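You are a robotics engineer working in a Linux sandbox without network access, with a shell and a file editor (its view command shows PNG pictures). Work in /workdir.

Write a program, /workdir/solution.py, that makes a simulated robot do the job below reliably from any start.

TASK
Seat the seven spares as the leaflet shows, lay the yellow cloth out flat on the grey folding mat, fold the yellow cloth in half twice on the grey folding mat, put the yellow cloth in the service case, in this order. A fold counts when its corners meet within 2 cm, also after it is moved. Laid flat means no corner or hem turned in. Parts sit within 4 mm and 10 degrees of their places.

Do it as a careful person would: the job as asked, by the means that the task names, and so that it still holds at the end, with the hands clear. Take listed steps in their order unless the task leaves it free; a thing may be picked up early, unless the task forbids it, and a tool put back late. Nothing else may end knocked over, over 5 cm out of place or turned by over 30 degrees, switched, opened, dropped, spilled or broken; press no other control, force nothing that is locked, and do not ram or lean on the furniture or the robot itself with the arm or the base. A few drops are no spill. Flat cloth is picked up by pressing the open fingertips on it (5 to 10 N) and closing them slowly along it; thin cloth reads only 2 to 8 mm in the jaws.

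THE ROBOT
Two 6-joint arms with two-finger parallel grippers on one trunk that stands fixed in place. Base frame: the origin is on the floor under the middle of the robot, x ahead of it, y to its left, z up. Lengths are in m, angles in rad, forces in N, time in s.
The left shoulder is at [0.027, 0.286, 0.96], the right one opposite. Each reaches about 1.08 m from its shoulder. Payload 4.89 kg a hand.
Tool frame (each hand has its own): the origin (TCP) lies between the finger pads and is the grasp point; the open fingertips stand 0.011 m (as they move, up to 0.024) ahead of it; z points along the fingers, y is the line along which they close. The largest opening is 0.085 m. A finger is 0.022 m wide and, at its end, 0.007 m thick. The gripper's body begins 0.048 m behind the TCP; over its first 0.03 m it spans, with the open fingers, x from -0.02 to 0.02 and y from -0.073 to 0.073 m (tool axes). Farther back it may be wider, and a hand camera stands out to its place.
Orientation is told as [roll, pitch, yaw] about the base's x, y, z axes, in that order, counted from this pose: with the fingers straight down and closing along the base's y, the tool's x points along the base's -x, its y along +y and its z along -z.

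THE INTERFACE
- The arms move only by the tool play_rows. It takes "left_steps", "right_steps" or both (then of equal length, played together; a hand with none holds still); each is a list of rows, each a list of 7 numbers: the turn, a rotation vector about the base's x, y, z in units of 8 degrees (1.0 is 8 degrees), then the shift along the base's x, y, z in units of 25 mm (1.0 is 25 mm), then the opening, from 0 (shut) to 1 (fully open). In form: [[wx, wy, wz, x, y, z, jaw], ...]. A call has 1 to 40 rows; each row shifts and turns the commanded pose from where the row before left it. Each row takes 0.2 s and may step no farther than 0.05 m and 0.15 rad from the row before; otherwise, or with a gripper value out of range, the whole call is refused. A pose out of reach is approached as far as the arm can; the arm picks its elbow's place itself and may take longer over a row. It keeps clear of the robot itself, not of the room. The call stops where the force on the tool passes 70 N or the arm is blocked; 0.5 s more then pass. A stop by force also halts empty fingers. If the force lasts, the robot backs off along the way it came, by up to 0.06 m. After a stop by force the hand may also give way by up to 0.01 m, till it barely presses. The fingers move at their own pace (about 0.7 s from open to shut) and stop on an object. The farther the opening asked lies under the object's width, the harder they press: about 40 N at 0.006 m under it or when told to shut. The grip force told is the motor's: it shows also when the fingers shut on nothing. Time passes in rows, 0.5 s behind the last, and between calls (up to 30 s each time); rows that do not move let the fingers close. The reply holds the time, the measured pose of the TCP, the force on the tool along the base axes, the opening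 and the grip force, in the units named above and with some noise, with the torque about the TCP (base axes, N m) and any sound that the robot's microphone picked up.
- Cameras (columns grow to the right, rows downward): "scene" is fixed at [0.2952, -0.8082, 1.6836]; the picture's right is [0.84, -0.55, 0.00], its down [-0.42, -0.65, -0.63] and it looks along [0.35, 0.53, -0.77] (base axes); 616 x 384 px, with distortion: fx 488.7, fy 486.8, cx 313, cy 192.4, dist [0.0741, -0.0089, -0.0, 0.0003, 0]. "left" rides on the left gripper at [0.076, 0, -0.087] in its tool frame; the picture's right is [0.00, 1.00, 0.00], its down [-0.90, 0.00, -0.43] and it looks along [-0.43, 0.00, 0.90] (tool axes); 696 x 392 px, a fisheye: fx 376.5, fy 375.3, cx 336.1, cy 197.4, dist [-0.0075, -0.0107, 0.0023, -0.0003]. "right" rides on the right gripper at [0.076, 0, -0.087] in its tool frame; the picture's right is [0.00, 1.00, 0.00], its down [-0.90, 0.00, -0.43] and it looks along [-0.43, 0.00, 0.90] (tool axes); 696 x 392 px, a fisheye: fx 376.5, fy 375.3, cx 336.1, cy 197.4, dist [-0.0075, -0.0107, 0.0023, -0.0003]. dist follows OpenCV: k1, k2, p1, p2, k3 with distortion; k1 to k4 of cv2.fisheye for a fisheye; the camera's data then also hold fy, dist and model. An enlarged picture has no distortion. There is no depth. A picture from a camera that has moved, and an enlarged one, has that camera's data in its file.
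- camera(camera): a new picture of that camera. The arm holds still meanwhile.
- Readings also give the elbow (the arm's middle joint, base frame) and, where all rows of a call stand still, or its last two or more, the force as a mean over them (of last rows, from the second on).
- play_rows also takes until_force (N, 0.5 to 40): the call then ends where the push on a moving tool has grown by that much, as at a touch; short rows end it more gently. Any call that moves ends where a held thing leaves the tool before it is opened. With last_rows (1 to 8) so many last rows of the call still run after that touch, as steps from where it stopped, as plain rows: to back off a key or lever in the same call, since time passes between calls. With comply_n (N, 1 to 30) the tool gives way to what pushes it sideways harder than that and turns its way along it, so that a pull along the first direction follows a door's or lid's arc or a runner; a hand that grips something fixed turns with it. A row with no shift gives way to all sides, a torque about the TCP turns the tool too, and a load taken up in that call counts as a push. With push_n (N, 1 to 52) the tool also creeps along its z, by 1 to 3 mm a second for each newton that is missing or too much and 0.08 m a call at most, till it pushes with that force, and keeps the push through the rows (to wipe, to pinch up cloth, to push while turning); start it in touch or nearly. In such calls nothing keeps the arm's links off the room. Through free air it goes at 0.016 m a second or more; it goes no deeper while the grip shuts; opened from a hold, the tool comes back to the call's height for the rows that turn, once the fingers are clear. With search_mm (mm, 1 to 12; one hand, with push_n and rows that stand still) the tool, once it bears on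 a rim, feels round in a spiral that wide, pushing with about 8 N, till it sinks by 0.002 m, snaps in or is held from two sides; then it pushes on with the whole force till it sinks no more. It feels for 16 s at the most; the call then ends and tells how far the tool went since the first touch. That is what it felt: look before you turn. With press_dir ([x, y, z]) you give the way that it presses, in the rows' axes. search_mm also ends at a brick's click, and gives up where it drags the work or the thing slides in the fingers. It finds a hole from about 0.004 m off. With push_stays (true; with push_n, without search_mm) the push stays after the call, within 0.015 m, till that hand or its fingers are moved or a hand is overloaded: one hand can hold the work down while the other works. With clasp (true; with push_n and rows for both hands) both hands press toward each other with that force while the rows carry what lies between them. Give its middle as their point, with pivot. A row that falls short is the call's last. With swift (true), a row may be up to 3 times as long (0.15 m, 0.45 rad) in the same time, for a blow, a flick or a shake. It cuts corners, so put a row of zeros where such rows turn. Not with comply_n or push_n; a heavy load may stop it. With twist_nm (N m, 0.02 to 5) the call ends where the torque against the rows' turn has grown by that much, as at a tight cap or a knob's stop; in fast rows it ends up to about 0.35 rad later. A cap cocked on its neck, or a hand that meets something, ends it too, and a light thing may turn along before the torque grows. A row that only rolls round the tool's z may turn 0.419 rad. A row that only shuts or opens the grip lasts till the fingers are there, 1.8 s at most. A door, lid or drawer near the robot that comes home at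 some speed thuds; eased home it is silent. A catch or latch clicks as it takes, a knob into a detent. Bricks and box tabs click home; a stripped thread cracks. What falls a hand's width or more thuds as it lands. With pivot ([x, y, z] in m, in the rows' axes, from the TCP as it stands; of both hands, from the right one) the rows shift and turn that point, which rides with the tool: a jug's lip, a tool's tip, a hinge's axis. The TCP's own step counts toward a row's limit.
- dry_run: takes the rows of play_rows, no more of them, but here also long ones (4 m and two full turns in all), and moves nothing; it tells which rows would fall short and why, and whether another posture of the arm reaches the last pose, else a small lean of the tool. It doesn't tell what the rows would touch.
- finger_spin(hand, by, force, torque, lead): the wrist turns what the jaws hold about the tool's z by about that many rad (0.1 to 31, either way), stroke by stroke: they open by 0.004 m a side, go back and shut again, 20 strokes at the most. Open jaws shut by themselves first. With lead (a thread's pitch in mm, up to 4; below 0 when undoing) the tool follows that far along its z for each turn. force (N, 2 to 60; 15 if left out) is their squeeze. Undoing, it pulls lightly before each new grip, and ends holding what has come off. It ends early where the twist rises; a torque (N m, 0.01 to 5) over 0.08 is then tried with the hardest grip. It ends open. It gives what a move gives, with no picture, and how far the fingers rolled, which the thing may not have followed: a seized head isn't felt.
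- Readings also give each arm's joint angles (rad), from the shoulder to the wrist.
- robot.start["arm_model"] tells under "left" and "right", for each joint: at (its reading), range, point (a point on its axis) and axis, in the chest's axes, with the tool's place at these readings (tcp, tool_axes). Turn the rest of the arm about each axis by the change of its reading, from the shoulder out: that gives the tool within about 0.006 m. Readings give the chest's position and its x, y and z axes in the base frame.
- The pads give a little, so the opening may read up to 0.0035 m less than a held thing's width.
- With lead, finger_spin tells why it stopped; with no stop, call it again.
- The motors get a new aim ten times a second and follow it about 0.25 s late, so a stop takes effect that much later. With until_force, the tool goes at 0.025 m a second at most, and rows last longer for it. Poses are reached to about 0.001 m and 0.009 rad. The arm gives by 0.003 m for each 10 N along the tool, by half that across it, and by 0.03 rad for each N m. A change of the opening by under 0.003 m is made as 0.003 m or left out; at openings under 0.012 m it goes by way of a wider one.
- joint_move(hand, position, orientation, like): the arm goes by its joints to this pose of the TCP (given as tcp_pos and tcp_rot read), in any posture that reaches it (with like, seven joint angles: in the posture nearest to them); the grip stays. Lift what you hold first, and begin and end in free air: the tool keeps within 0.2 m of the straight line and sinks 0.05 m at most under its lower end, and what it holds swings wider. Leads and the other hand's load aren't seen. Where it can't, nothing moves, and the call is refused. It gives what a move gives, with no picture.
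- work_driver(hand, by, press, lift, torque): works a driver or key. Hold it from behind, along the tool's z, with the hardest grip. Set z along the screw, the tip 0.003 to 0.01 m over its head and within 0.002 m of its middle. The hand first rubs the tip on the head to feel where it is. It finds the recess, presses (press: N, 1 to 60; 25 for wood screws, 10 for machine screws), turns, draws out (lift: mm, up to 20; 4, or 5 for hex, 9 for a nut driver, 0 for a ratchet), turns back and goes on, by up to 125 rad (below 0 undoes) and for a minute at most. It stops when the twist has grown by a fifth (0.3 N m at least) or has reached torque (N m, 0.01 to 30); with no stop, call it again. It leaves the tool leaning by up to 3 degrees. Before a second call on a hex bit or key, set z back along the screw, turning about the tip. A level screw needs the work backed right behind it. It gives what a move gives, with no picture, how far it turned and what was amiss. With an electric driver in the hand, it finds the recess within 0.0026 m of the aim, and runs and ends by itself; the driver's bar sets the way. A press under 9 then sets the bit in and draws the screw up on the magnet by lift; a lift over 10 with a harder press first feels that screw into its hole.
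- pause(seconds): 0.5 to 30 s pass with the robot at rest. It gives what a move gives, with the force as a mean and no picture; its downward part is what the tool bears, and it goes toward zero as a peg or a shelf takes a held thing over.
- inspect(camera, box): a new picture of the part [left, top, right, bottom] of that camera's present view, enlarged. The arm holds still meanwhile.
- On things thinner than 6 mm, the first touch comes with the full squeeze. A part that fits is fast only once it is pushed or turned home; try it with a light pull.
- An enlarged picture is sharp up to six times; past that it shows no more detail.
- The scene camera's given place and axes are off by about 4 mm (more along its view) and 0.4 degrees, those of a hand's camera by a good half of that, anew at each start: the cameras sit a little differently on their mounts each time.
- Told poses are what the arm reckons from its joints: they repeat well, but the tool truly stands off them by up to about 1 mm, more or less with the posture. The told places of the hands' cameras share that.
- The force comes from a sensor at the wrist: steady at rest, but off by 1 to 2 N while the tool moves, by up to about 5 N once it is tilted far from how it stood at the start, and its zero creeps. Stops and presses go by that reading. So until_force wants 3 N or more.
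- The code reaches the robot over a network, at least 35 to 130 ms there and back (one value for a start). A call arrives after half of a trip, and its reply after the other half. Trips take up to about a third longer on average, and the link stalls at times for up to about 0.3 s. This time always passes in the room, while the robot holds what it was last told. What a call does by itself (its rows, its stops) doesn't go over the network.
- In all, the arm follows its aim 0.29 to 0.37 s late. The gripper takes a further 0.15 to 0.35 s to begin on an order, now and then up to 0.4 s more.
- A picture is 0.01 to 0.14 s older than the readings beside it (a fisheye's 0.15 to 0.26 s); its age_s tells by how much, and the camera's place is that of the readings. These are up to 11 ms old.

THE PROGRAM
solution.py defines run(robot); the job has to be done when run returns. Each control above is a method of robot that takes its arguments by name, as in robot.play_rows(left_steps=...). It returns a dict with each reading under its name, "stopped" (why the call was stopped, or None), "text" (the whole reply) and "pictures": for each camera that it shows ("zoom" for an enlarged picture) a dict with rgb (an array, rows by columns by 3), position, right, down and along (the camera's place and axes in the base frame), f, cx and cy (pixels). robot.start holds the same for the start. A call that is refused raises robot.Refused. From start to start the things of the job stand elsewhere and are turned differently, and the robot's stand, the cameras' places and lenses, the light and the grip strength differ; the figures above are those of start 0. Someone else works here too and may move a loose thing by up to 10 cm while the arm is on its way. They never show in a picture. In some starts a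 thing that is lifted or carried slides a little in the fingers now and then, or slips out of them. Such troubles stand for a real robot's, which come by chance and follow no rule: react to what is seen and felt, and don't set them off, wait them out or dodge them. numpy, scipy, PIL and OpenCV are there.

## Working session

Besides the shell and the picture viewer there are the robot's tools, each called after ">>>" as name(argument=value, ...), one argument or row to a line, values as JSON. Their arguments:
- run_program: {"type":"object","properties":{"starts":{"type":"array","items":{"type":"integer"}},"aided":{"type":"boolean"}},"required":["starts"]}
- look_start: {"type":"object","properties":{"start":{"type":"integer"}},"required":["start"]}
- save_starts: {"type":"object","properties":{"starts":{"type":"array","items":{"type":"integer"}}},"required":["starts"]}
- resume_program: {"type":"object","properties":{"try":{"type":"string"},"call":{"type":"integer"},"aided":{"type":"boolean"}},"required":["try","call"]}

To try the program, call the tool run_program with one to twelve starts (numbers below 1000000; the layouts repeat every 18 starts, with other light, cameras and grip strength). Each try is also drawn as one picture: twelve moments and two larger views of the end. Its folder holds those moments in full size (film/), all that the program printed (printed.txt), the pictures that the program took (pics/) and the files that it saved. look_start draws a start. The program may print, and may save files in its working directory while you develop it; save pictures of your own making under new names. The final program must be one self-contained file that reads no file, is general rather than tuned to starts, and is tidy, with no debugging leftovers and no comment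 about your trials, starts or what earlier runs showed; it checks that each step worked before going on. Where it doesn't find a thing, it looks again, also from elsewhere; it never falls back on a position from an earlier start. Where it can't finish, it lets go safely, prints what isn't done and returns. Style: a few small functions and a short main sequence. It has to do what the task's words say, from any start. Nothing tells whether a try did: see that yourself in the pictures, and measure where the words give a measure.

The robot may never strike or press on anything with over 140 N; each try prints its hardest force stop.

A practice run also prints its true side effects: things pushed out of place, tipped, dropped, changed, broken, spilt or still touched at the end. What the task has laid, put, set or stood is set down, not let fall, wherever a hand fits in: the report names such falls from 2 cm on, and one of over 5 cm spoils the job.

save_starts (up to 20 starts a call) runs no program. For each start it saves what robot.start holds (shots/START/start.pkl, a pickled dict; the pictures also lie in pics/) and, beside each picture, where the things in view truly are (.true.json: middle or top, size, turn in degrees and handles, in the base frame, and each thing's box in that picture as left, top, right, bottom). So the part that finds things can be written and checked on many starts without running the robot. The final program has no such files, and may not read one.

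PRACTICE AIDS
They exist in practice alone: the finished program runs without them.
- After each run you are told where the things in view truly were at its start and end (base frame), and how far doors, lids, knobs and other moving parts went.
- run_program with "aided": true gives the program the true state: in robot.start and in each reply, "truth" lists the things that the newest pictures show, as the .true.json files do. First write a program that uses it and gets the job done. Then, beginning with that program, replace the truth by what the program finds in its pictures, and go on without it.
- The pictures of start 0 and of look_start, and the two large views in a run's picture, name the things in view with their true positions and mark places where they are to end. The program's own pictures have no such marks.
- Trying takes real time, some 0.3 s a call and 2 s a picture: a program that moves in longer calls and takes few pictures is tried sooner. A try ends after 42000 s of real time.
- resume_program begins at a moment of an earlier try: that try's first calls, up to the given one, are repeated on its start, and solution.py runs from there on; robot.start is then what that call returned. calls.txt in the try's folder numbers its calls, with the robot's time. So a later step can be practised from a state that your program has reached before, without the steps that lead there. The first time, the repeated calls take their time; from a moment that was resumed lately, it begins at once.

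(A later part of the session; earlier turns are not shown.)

View /tmp/a.png

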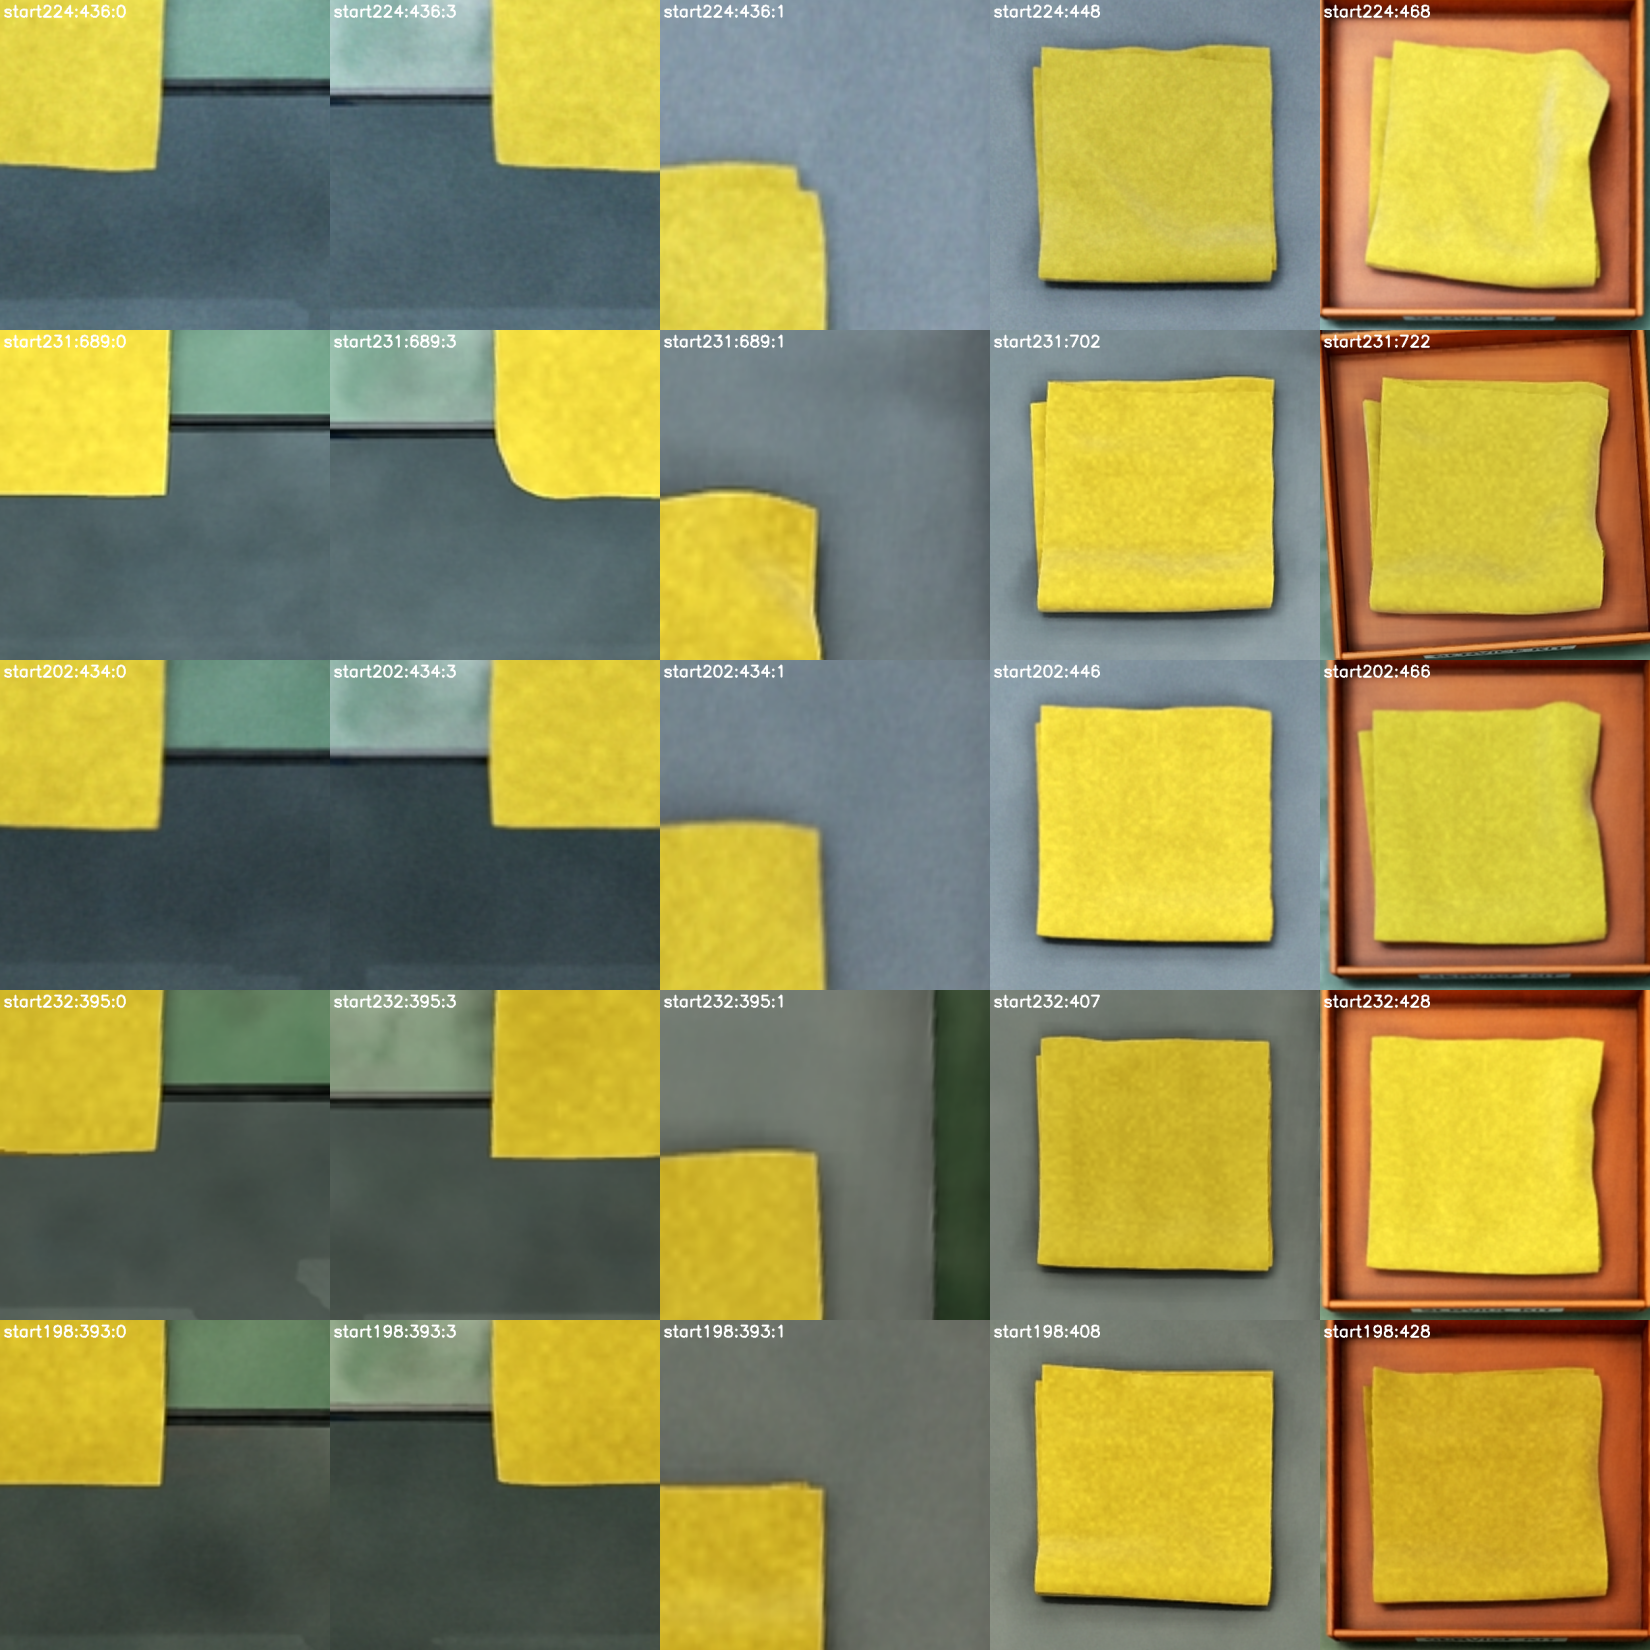

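```bash
cd /workdir && cat src/f_fold.py && cat dev/f2.py && cat dev/gaps.py
```

```text
# ---------------------------------------------------------------- folding and stowing the cloth

def drape(arms, scene, grips, near):
    """Lift the cloth by the ridge that both hands hold, so that its halves hang together, and draw it down toward the left.
    Its hems land on the table; only then is its near end, which reaches near beyond the right hand, drawn out over the edge."""
    span = grips['left'][0].at - grips['right'][0].at
    start = grips['right'][0].at + span / 2
    end = np.array([scene.brink - overhang(scene) + norm(span) / 2 + near, scene.mat[1] + np.clip(0.03 - 0.3 * scene.mat[1], -0.005, 0.03)])

    def ridge(middle, turn=0):
        return {hand: (Tip(middle + SIDE[hand] * norm(span) / 2 * along(turn), along(turn + 90)), turn, pitch)
                for hand, (_, _, pitch) in grips.items()}

    crease, early = ridge(end), ridge(end + [0.014, 0])
    arms.move(fingers(ridge(start, heading(span)), 0, 0.15, step=0.015), fingers(early, 0.195, 0.15, 0, 25), step=0.02)
    arms.say('up', *HANDS)  #D
    if has_cloth(arms, *HANDS):
        path = (0.175, 0.135, 25, 0.014), (0.127, 0.1, 25, 0.014), (0.09, 0.068, 25, 0.014), (0.055, 0.04, 32, 0.011), (0.023, 0.014, 45, 0)
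        arms.move(*[fingers(ridge(end + [x, 0]), inside, z, 0, slant) for inside, z, slant, x in path], step=0.015)
        arms.say('draped', *HANDS)  #D
        arms.move(fingers(crease, 0.023, 0.014, 0.04, 45, n=4), each(HANDS, 5), fingers(crease, -0.014, 0.014, 0.04, 45, n=5),
                  each(HANDS, 3), fingers(crease, -0.014, 0.06, 0.04, 20))


def fold_once(arms, scene, cloth):
    """Fold the flat cloth along its middle line from far to near; its near end comes to lie just over the table's edge."""
    near_right, far_right, far_left, near_left = corners_of(cloth)
    far, near = (far_right + far_left) / 2, (near_right + near_left) / 2
    yaw = heading(far - near)
    for part in np.linspace(0.04, 0.11, 8):
        pitch = lean('left', np.r_[hem_at(far, near, part).at, MAT_TOP + 0.06], yaw, level=True)[0]
        if pitch <= 3:
            break
    log('   far grip', part, pitch)  #D
    grips = dict(left=(hem_at(far, near, part), yaw, pitch), right=(hem_at(far, near, 0.96), yaw, pitch))
    if gather(arms, grips):
        drape(arms, scene, grips, 0.04 * CLOTH)


def fold_again(arms, scene, cloth):
    """Take both layers of the doubled cloth's near end by their faces and lay them on its far end."""
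    near_right, far_right, _, near_left = corners_of(cloth)
    grip = hem_grip(near_left[1] - 0.022, near_right[1] + 0.016, scene)
    slant = take_faces(arms, scene, grip, 0.0018, 0.005)
    if slant:
        edge, shift, end = scene.brink, far_right[1] - near_right[1], far_right[0] - 0.021
        middle, last = (edge + end) / 2, least_slant(grip, end, shift, -20)
        path = ((edge + 0.012, 0.035, slant), (edge + 0.05, 0.08, 0.6 * slant), (middle, 0.1, 0.2 * slant),
                (middle + 0.055, 0.075, last / 3), (end - 0.02, 0.04, 0.7 * last), (end, 0.014, last))
        arms.move(*[on_hem(grip, *pose, 0, shift * (pose[0] - edge) / (end - edge)) for pose in path], step=0.012)
        arms.say('over', *HANDS)  #D
        arms.move(each(HANDS, w=0.06), each(HANDS, 3), each(HANDS, 3, by=[0, 0, 0.05]))


def stow(arms, scene, cloth):
    """Pinch all four hems together, not far from the corners, and draw the cloth over the case's wall into its large compartment."""
    stand_by(arms, 'left', scene)
    scene.case = find_case(arms, scene.filled, scene.case)
    tip, bite = hem_at(*corners_of(cloth)[:2], 0.54), 0.047
    grip = {'right': (tip, heading(tip.out) + 90)}
    goal = {'right': (Tip(placed([-0.054, -0.072], scene.case), along(scene.case[2] - 90)), scene.case[2])}
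    if pinch(arms, grip, bite, 0.005):
        arms.move(fingers(grip, bite - 0.012, 0.04), fingers(goal, 0.16, 0.04), fingers(goal, bite - 0.007, 0.035), step=0.012)
        arms.say('stowed', 'right')  #D
        arms.move(fingers(goal, bite, 0.014, n=4), each(goal, 2), fingers(goal, bite - 0.02, 0.014, 0.04, n=4), each(goal, 4),
                  each(goal, 6, by=[0, 0, 0.06]))


def open_corner(arms, scene, cloth):
    """The topmost of the twice folded cloth's corners, from a second and slanting view; its flaw is its height."""
    corner, middle = corners_of(cloth)[1], cloth.outline.mean(0)
    out = unit(corner - middle)
    stand_by(arms, 'left', scene)
    other = trace(arms.view('right', np.r_[corner, CLOTH_TOP], 0.1, 0.13, heading(out), 27, back=0.07), middle, 0.14, scene)
    if other: pickle.dump((small(cloth.pic), small(other.pic), arms.thing('yellow cloth')), open('oc_%03d.pkl' % arms.n, 'wb'))  #D
    tip = raised_tip((cloth, other), out) if other else Tip(corner, out, 0.02)
    log('   OPEN CORNER', tip and round(tip.flaw * 1000)); truth_gaps(arms)  #D
    return tip


def close_corner(arms, scene, cloth):
    """Press the twice folded cloth's corners together while the top one stands up; gives the cloth, and whether they then meet."""
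    for limit in 0.013, 0.015, 0.016, 0.017:
        tip = open_corner(arms, scene, cloth)
        yaw, cost = hand_yaw('right', tip, 45, scene)
        if tip.flaw < limit or limit == 0.017 or cost > 6:
            return cloth, tip.flaw < 0.017
        log('   PRESS', yaw, cost)  #D
        uncurl(arms, {'right': (tip, yaw)}, tip.flaw, 0.004)
        cloth = find_cloth(arms, scene, cloth.outline.mean(0))


def has_shape(cloth, deep, across, slack=0.012):
    """Whether the cloth covers just the rectangle that it should: layers that are out of line stand out of it."""
    misses = sides_of(corners_of(cloth)) - [deep, across, deep, across]
    log('   SHAPE', (misses * 1000).round(1), 'fill %.3f' % (cloth.area * CLOTH ** 2 / (across * deep)), 'tips', np.round([tip.flaw for tip in cloth.tips], 1), 'seams', len(seams(cloth, 0.012)), (norm(seams(cloth, 0.012) - corners_of(cloth)[1]) < 0.06).sum())  #D
    return abs(misses).max() < slack and cloth.area * CLOTH ** 2 > (deep - slack) * (across - slack)


def even_top(cloth):
    """Whether the top layer reaches the outline all round, above all at the open corner."""
    marks = seams(cloth, 0.012)
    return len(marks) < 1500 and (norm(marks - corners_of(cloth)[1]) < 0.06).sum() < 75


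def folds_seen(cloth, scene):
    """How often the cloth lies neatly folded: 0, 1 or 2 times on the mat, 3 for twice in the case; None if in no such way."""
    if cloth.area < 0.4 and abs(local(cloth.outline, scene.case) + [0.059, 0]).max() < 0.095:
        return 3 if has_shape(cloth, 0.14, 0.14, 0.028) and cloth.area > 0.22 and even_top(cloth) else None
    if cloth.area < 0.4:
        return 2 if in_place(cloth, scene) and has_shape(cloth, 0.14, 0.14) and even_top(cloth) else None
    if cloth.area < 0.7:
        log('   hang', ((scene.brink - corners_of(cloth)[[0, 3], 0]) * 1000).round())  #D
        ready = abs(scene.brink - corners_of(cloth)[[0, 3], 0] - overhang(scene)).max() < 0.01
        return 1 if has_shape(cloth, 0.276, 0.139) and clean_corners(cloth, 0.013) and ready else None
    return 0 if lies_flat(cloth, scene) else None


def pack_cloth(arms, scene):
    """Flatten, fold twice and stow the cloth. A step that changed nothing is repeated; after one that spoilt it, all begins anew."""
    at, ends = placed([0, 0.28], scene.mat), ([-0.1, -0.05], [-0.03, -0.05])
    while arms.reading['clock'] < PATIENCE:
        cloth, stage = flatten(arms, scene, at), 0
        log('FLAT', arms.n, round(arms.reading['clock'])); truth_gaps(arms)  #D
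        for _ in range(7):
            (fold_once, fold_again, stow)[stage](arms, scene, cloth)
            release(arms)
            cloth, closed = find_cloth(arms, scene, placed(ends[stage], scene.mat) if stage < 2 else placed([-0.059, 0], scene.case)), True
            if stage and cloth.area < 0.3:
                cloth, closed = close_corner(arms, scene, cloth)
            seen, at = folds_seen(cloth, scene) if closed else None, cloth.outline.mean(0)
            log(('FOLD1', 'FOLD2', 'STOW')[stage], seen, arms.n, round(arms.reading['clock'])); truth_gaps(arms)  #D
            if SNAP: sideview(arms, np.r_[at, 0.75], 'f%d' % stage, 0.15 if stage == 0 else 0.1)  #D
            if seen not in (stage, stage + 1):
                break
            if seen == 3:
                return
            stage = seen
    raise Unfinished('the cloth could not be folded and stowed')
SNAP = 1; P = SimpleNamespace(hang=0.018, x1=-0.007)  #D


def truth_gaps(arms):  #D
    for t in arms.thing('yellow cloth'):  #D
        C = np.array(t['own_corners']); P = (0, 1), (2, 3), (1, 2), (3, 0), (0, 2), (1, 3)  #D
        log('   GAPS', [round(norm(C[i] - C[j]) * 1000) for i, j in P], '2d', [round(norm((C[i] - C[j])[:2]) * 1000) for i, j in P], 'z', ((C[:, 2] - 0.743) * 1000).round(), t['lies_open'])  #D


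def close_up(arms, cloth, ks, tag):  #D
    h = 'left' if arms.pos('left')[2] > arms.pos('right')[2] else 'right'  #D
    for k in ks:  #D
        at = corners_of(cloth)[k]; pic = arms.look(h, np.r_[at, 0.748], 0.05)  #D
        pickle.dump((pic, at, corners_of(cloth), arms.thing('yellow cloth')), open('cu_%03d_%s_%d.pkl' % (arms.n, tag, k), 'wb'))  #D
import glob,re,numpy as np,sys
for f in sorted(glob.glob('runs/14[4-9]_*/log.txt')+glob.glob('runs/15[0-9]_*/log.txt')+glob.glob('runs/16*/log.txt'),key=lambda f:int(f.split('start')[1].split('/')[0])%18):
    if int(f[5:8])<int(sys.argv[1]): continue
    C=None; st={}; w=[]
    for l in open(f):
        m=re.match(r'   cloth (\d+) (\w+) area (\S+) \S+ (\[.*)',l)
        if m: C=np.array(eval(m[4])); n=m[1]
        m=re.search(r'faces(\d+) .*w=(\S+)',l)
        if m: w=(w+[float(m[2])*1000])[-2:]; sl=m[1]
        if l.startswith('FOLD1'): st={'1':C}; near=np.argsort(C[:,0])[:2]; far=np.argsort(C[:,0])[2:]; n1=n
        if l.startswith(('FOLD2','STOW ')) and st:
            d=(C[near].mean(0)-C[far].mean(0))*1000; C1=st['1']
            if l[0]=='F': print('\n%-13s L%-2d %3s sl%s w%s skew %+3.0f | F2 %-4s dx %+3.0f dy %+3.0f far moved %+3.0f'%(f[5:-8],int(f.split('start')[1].split('/')[0])%18,n1,sl,np.round(w,1),(C1[far].mean(0)-C1[near].mean(0))[1]*1000,l.split()[1],d[0],d[1],(C[far].mean(0)-C1[far].mean(0))[1]*1000),end='')
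            else: print(' | stow dx %+3.0f dy %+3.0f'%tuple(d[:2]),end='')
            print(' gap %2.0f'%(np.linalg.norm(C[:,None]-C,axis=2).max()*1000),end='')
print()
import numpy as np,sys
def show(D):
    for k,C in D.items():
        C=np.array(C); P=(0,1),(2,3),(1,2),(3,0),(0,2),(1,3)
        print(k,'3d',[round(np.linalg.norm(C[i]-C[j])*1000,1) for i,j in P],' 2d',[round(np.linalg.norm((C[i]-C[j])[:2])*1000) for i,j in P],' from middle',round(np.linalg.norm(C-C.mean(0),axis=1).max()*1000))
```

```bash
cd /workdir && cat src/d_see.py && cat src/g_main.py && cat final.sh && cat /tmp/ed.py
```

```text
# ---------------------------------------------------------------- seeing the cloth

CLOTH, CLOTH_TOP = 0.273, MAT_TOP + 0.002
SIDE = {'left': 1, 'right': -1}
Tip = namedtuple('Tip', 'at out flaw index', defaults=(0, 0))
Cloth = namedtuple('Cloth', 'outline area tips pic')


def cross(a, b):
    return a[..., 0] * b[..., 1] - a[..., 1] * b[..., 0]


def fit_line(points):
    """A point on the best line, its direction from the first point to the last, and the largest miss."""
    middle = points.mean(0)
    way = np.linalg.svd(points - middle, full_matrices=False)[2][0]
    return middle, way * np.sign(way @ (points[-1] - points[0])), abs(cross(points - middle, way)).max()


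def meet(a, b):
    return a[0] + a[1] * cross(b[0] - a[0], b[1]) / (cross(a[1], b[1]) + 1e-9)


def tips_of(outline):
    """The outline's sharp turns; the flaw tells how unlike a true corner each one looks."""
    before, after = outline - np.roll(outline, 12, 0), np.roll(outline, -12, 0) - outline
    turn = np.arctan2(cross(before, after), (before * after).sum(1))
    tips = []
    for i in np.flatnonzero((turn > 0.6) & (turn == maximum_filter1d(turn, 25, mode='wrap'))):
        a, b = (fit_line(outline.take(i + way * np.arange(4, 24), 0, mode='wrap')) for way in (-1, 1))
        angle = np.degrees(np.arccos(np.clip(a[1] @ b[1], -1, 1)))
        flaw = max(0, (angle - 98) / 10, (75 - angle) / 40) + norm(meet(a, b) - outline[i]) / 0.004 + max(a[2], b[2]) / 0.003
        tips.append(Tip(outline[i], -unit(a[1] + b[1]), min(flaw, 9), i))
    return tips


def trace(pic, mid, half, scene, px=0.0006):
    """The largest yellow patch near mid, with its outline anticlockwise in 1 mm steps; None if there is none."""
    places = grid(mid, half, px)
    mask = (paint(blur(sample(pic, places, CLOTH_TOP), 1), 'yellow') > 0.5) & ~off_limits(places, scene)
    _, patches = cv2.connectedComponents(cv2.morphologyEx(np.uint8(mask), cv2.MORPH_CLOSE, np.ones((5, 5))))
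    sizes = np.bincount(patches[mask], minlength=1)
    if sizes.max() * px ** 2 < 0.005:
        return None
    border = cv2.findContours(np.uint8(patches == sizes.argmax()), cv2.RETR_EXTERNAL, cv2.CHAIN_APPROX_NONE)[0][0][:, 0]
    points = gaussian_filter1d(places[border[:, 1], border[:, 0]], 1, axis=0, mode='wrap')
    area = cross(points, np.roll(points, -1, 0)).sum() / 2
    points = points[::int(np.sign(area))]
    way = np.r_[0, norm(np.diff(points, axis=0)).cumsum()]
    outline = np.c_[tuple(np.interp(np.arange(0, way[-1], 0.001), way, part) for part in points.T)]
    return Cloth(outline, abs(area) / CLOTH ** 2, tips_of(outline), pic)


def stand_by(arms, hand, scene):
    """Take an empty hand out of the other's way."""
    spot = np.r_[np.maximum(scene.mat[:2] + [-0.15, SIDE[hand] * 0.38], [0.42, -1]), TABLE + 0.26]
    for detour in [], [dict(by=[0, 0, 0.06]), dict(by=[0, SIDE[hand] * 0.15, 0])]:
        if norm(arms.pos(hand) - spot) > 0.02:
            arms.go(hand, arms.rise(hand, 0.2), *detour, dict(p=spot, yaw=0))


def see_cloth(arms, scene, at, hand, views=3, radius=0.24):
    """The cloth from above, in further views centred on it if need be; None if it is not near at."""
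    for _ in range(views):
        arms.jaw[hand] = OPEN
        cloth = trace(arms.view(hand, np.r_[at[:2], CLOTH_TOP], radius, 0.16 + radius, back=0.33 * radius), at, radius + 0.04, scene)
        if cloth is None:
            return None
        middle = (cloth.outline.min(0) + cloth.outline.max(0)) / 2
        pixels = project(cloth.pic, np.c_[cloth.outline, np.full(len(cloth.outline), CLOTH_TOP)])
        if pixels.min() > 8 and (pixels < np.subtract(cloth.pic['rgb'].shape[1::-1], 8)).all() and norm(middle - at[:2]) < 0.09:
            break
        at = middle
    draw(arms, cloth, middle, hand)  #D
    return cloth


def find_cloth(arms, scene, at):
    """The cloth near at or anywhere else on the table."""
    places = [at, *placed([[0, 0.28], [0, 0], [0.15, 0.3], [0, -0.3], [0, -0.6], [0, 0.55]], scene.mat)]
    for place in places:
        hand = 'left' if place[1] > scene.mat[1] - 0.2 else 'right'
        stand_by(arms, HANDS[hand == 'left'], scene)
        cloth = see_cloth(arms, scene, place, hand)
        if cloth:
            return cloth
    raise Unfinished('the cloth was not found')


def corners_of(cloth):
    """Where the cloth's four sides would meet: near right, far right, far left, near left."""
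    centre, _, turn = cv2.minAreaRect(np.float32(cloth.outline))
    sides = []
    for way in wrap(turn, 90) + np.array([180, -90, 0, 90]):
        out, across = local(cloth.outline, np.r_[centre, way]).T
        on_side = np.flatnonzero((out > 0) & (abs(across) < 0.7 * abs(across).max()))
        sides.append(fit_line(cloth.outline[on_side]))
    return np.array([meet(a, b) for a, b in zip(sides, sides[1:] + sides[:1])])


def hem_at(a, b, part):
    """A place on the side from corner a to the next corner b."""
    return Tip(a + part * (b - a), turned(unit(b - a), -90))


def seams(cloth, margin=0.006, px=0.0006):
    """Places well inside the outline where an edge that lies on top shows as a line."""
    places = grid(cloth.outline.mean(0), 0.18, px)
    inside = cv2.fillPoly(np.zeros(places.shape[:2], np.uint8), [np.int32((cloth.outline - places[0, 0])[:, ::-1] / px)], 1)
    depth = cv2.distanceTransform(inside, cv2.DIST_L2, 3) * px
    shade, core = np.log(np.nan_to_num(sample(cloth.pic, places, CLOTH_TOP)[..., :2].mean(-1)) + 10), np.float32(depth > 0.003)
    shade, lines = core * (shade - blur(core * shade, 8) / (blur(core, 8) + 1e-6)), 0
    for turn in range(0, 180, 15):
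        u, v = np.moveaxis(turned(np.dstack(np.mgrid[-20:21, -20:21]), turn), -1, 0)
        bell = np.exp(-(u / 10) ** 2 - (v / 1.7) ** 2)
        step, ridge = v * bell, (v ** 2 - np.average(v ** 2, weights=bell)) * bell
        lines = np.maximum(lines, np.hypot(*[cv2.filter2D(shade, -1, kernel / abs(kernel).sum()) for kernel in (step, ridge)]))
    return places[(depth > margin) & (lines > max(0.012, 3.5 * np.median(lines[depth > margin])))]


def flaws(cloth, limit, marks=()):
    """The corners and hems that are turned in, by the outline and marks inside it; each flaw tells how far in it reaches."""
    corners, points = corners_of(cloth), np.vstack([cloth.outline, *marks])
    outs = turned(unit(np.roll(corners, -1, 0) - corners), -90)
    depths = ((corners - points[:, None]) * outs).sum(-1)
    size = depths.min(1) * (1 + (np.arange(len(points)) < len(cloth.outline))) * (depths.min(1) < 0.06)
    found = []
    while size.max() > limit:
        k = size.argmax()
        sides = depths[k] < depths[k].min() + 0.025
        found.append(Tip(points[k] + depths[k, sides] @ outs[sides], unit(outs[sides].sum(0)), size[k] * np.sqrt(sides.sum())))
        size[norm(points - points[k]) < 0.05] = 0
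    log('   flaws', [(t.at.round(3).tolist(), round(heading(t.out)), round(t.flaw * 1000)) for t in found], 'sides', sides_of(corners).round(4), 'diag', norm(corners[:2] - corners[2:]).round(3))  #D
    return found


def sides_of(corners):
    return norm(corners - np.roll(corners, -1, 0))


def clean_corners(cloth, slack=0.011):
    """Whether the outline comes to one sharp tip at each of the four corners."""
    return all(any(tip.flaw < 3 and norm(tip.at - corner) < slack for tip in cloth.tips) for corner in corners_of(cloth))


def raised_tip(views, out):
    """The tip that stands out farthest that way in two views of the cloth; its flaw is its height, from the parallax."""
    seen = np.array([view.outline[view.outline @ out > (view.outline @ out).max() - 0.0012].mean(0) for view in views])
    eyes = np.array([view.pic['position'] for view in views])
    slopes = (seen - eyes[:, :2]) / (eyes[:, 2:] - CLOTH_TOP)
    height = (seen[0] - seen[1]) @ unit(slopes[0] - slopes[1]) / norm(slopes[0] - slopes[1])
    return Tip(seen[0] - height * slopes[0], out, height)


def corner_tips(arms, scene, cloth):
    """The tips of the open cloth's corners, each with its height."""
    middle = cloth.outline.mean(0)
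    other = trace(arms.view('left', np.r_[middle, CLOTH_TOP], 0.24, 0.36, -90, back=0.1), middle, 0.28, scene)
    if other: pickle.dump((small(cloth.pic), small(other.pic), arms.thing('yellow cloth')), open('st_%03d.pkl' % arms.n, 'wb'))  #D
    tips = [raised_tip((cloth, other), out) for out in unit(corners_of(cloth) - middle)] if other else []
    for C in [np.array(t['own_corners']) for t in arms.thing('yellow cloth')]: log('   heights', [(round(t.flaw * 1000), round((C[norm(C[:, :2] - t.at).argmin(), 2] - 0.743) * 1000), round(norm(C[:, :2] - t.at).min() * 1000)) for t in tips])  #D
    return tips


def edge_near(arms, hand, tip, lowest=False):
    """The edge of the cloth's top layer at a tip, or of whichever stands out farthest, from close by; None if there is none."""
    pic, pose = arms.look(hand, np.r_[tip.at, CLOTH_TOP], 0.04), np.r_[tip.at, heading(tip.out)]
    steps = np.dstack(np.mgrid[-0.03:0.02:0.0004, -0.013:0.013:0.0004])
    image = np.nan_to_num(blur(sample(pic, placed(steps, pose), CLOTH_TOP), 1))
    yellow = paint(image, 'yellow') > 0.5
    yellow &= lowest | (image[..., 0] > 0.45 * np.percentile(yellow * image[..., 0], 97))
    covered = yellow.sum(1) > 3
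    ends = [end for end in np.flatnonzero(covered[:-1] & ~covered[1:]) if covered[max(0, end - 9):end].sum() == 9]
    log('   edge', hand, (steps[ends, 0, 0] * 1000).round(1))  #D
    if not ends:
        return None
    last = slice(ends[0] - 9, ends[0])
    edge = (steps[ends[-1], 0, 0], 0) if lowest else (steps[ends[0], 0, 0], steps[last][yellow[last]][:, 1].mean())
    return tip._replace(at=placed(edge, pose))


def draw(arms, cloth, mid, tag):  #D
    im = np.nan_to_num(sample(cloth.pic, grid(mid, 0.21, 0.0006), CLOTH_TOP)).clip(0, 255).astype(np.uint8)[..., ::-1].copy()  #D
    cr = lambda p: tuple(int(v) for v in ((np.asarray(p)[:2] - mid[:2]) / 0.0006 + 350)[::-1])  #D
    for t in cloth.tips: cv2.circle(im, cr(t.at), 9, (255, 0, 0), 2); cv2.putText(im, '%.1f' % t.flaw, cr(t.at + 0.02 * t.out - [-0.005, 0.015]), 0, 1, (255, 255, 255), 3)  #D
    tr = (arms.thing('yellow cloth') or [None])[0]  #D
    for c in tr['own_corners'] if tr else []: cv2.circle(im, cr(c), 7, (0, 0, 255), -1); cv2.putText(im, '%d' % round((c[2] - 0.743) * 1000), cr(np.add(c, [0.008, 0.005, 0])), 0, 0.9, (0, 0, 255), 2)  #D
    cv2.imwrite('sv_%03d_%s.jpg' % (arms.n, tag), im); pickle.dump((small(cloth.pic), tr, mid), open('sv_%03d_%s.pkl' % (arms.n, tag), 'wb'))  #D
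    log('   cloth', arms.n, tag, 'area %.2f' % cloth.area, tr and tr['lies_open'], tr and tr['own_corners'])  #D


# ---------------------------------------------------------------- the job

def clear_away(arms):
    """Set down whatever is still held and take both hands clear."""
    release(arms)
    for hand in HANDS:
        arms.park(hand)


def run(robot):
    arms, left_to_do = Arms(robot), 'the spares and the cloth'
    try:
        scene = survey(arms)
        pickle.dump((scene.mat, scene.leaflet, scene.case, arms.mount), open('scene.pkl', 'wb'))  #D
        while scene.filled < len(POCKETS):
            seat_next(arms, scene)
        left_to_do = 'the cloth'
        pack_cloth(arms, scene)
        print('Done: the spares are seated and the folded cloth is in the case.')
    except (Unfinished, robot.Refused) as trouble:
        print(f'Not done: {left_to_do} ({trouble}).')
        log('not done', trouble)  #D
    except Exception:  #D
        import traceback; log(traceback.format_exc()); print('BUG')  #D
    clear_away(arms)
#!/bin/bash
cd /workdir
FINAL=1 ./build.sh a_base.py b_see.py c_spares.py d_see.py e_flat.py f_fold.py g_main.py
python3 - <<'PY'
import re, ast, builtins
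s=open('solution.py').read()
s=re.sub(r'\n{4,}', '\n\n\n', s)
s=s.replace("        return self.reading[hand + '_width']\n\n    def rows", "        return self.reading[hand + '_width']\n\n    def rows")
open('solution.py','w').write(s)
t=ast.parse(s)
loads={n.id for n in ast.walk(t) if isinstance(n,ast.Name) and isinstance(n.ctx,ast.Load)}
attrs={n.attr for n in ast.walk(t) if isinstance(n,ast.Attribute)}
stores={n.id for n in ast.walk(t) if isinstance(n,ast.Name) and not isinstance(n.ctx,ast.Load)}
stores|={n.name for n in ast.walk(t) if isinstance(n,(ast.FunctionDef,ast.ClassDef,ast.ExceptHandler)) and n.name}
stores|={n.arg for n in ast.walk(t) if isinstance(n,ast.arg)}
stores|={(a.asname or a.name) for n in ast.walk(t) if isinstance(n,(ast.Import,ast.ImportFrom)) for a in n.names}
print('undefined', loads-stores-set(dir(builtins)))
print('unused', stores-loads-attrs)
for f in ast.walk(t):
    if isinstance(f,ast.FunctionDef):
        l={n.id for n in ast.walk(f) if isinstance(n,ast.Name) and isinstance(n.ctx,ast.Load)}
        st={n.id for n in ast.walk(f) if isinstance(n,ast.Name) and isinstance(n.ctx,ast.Store)}|{a.arg for a in f.args.args}
        if st-l-{'_','self'}: print('  unused in', f.name, st-l-{'_','self'})
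print(len(s.split('\n')), 'lines; longest', max(len(l) for l in s.split('\n')))
PY
def sub(f,a,b,n=1):
    s=open('/workdir/src/'+f).read(); assert s.count(a)>=1,(f,a); open('/workdir/src/'+f,'w').write(s.replace(a,b) if n==0 else s.replace(a,b,n))
```

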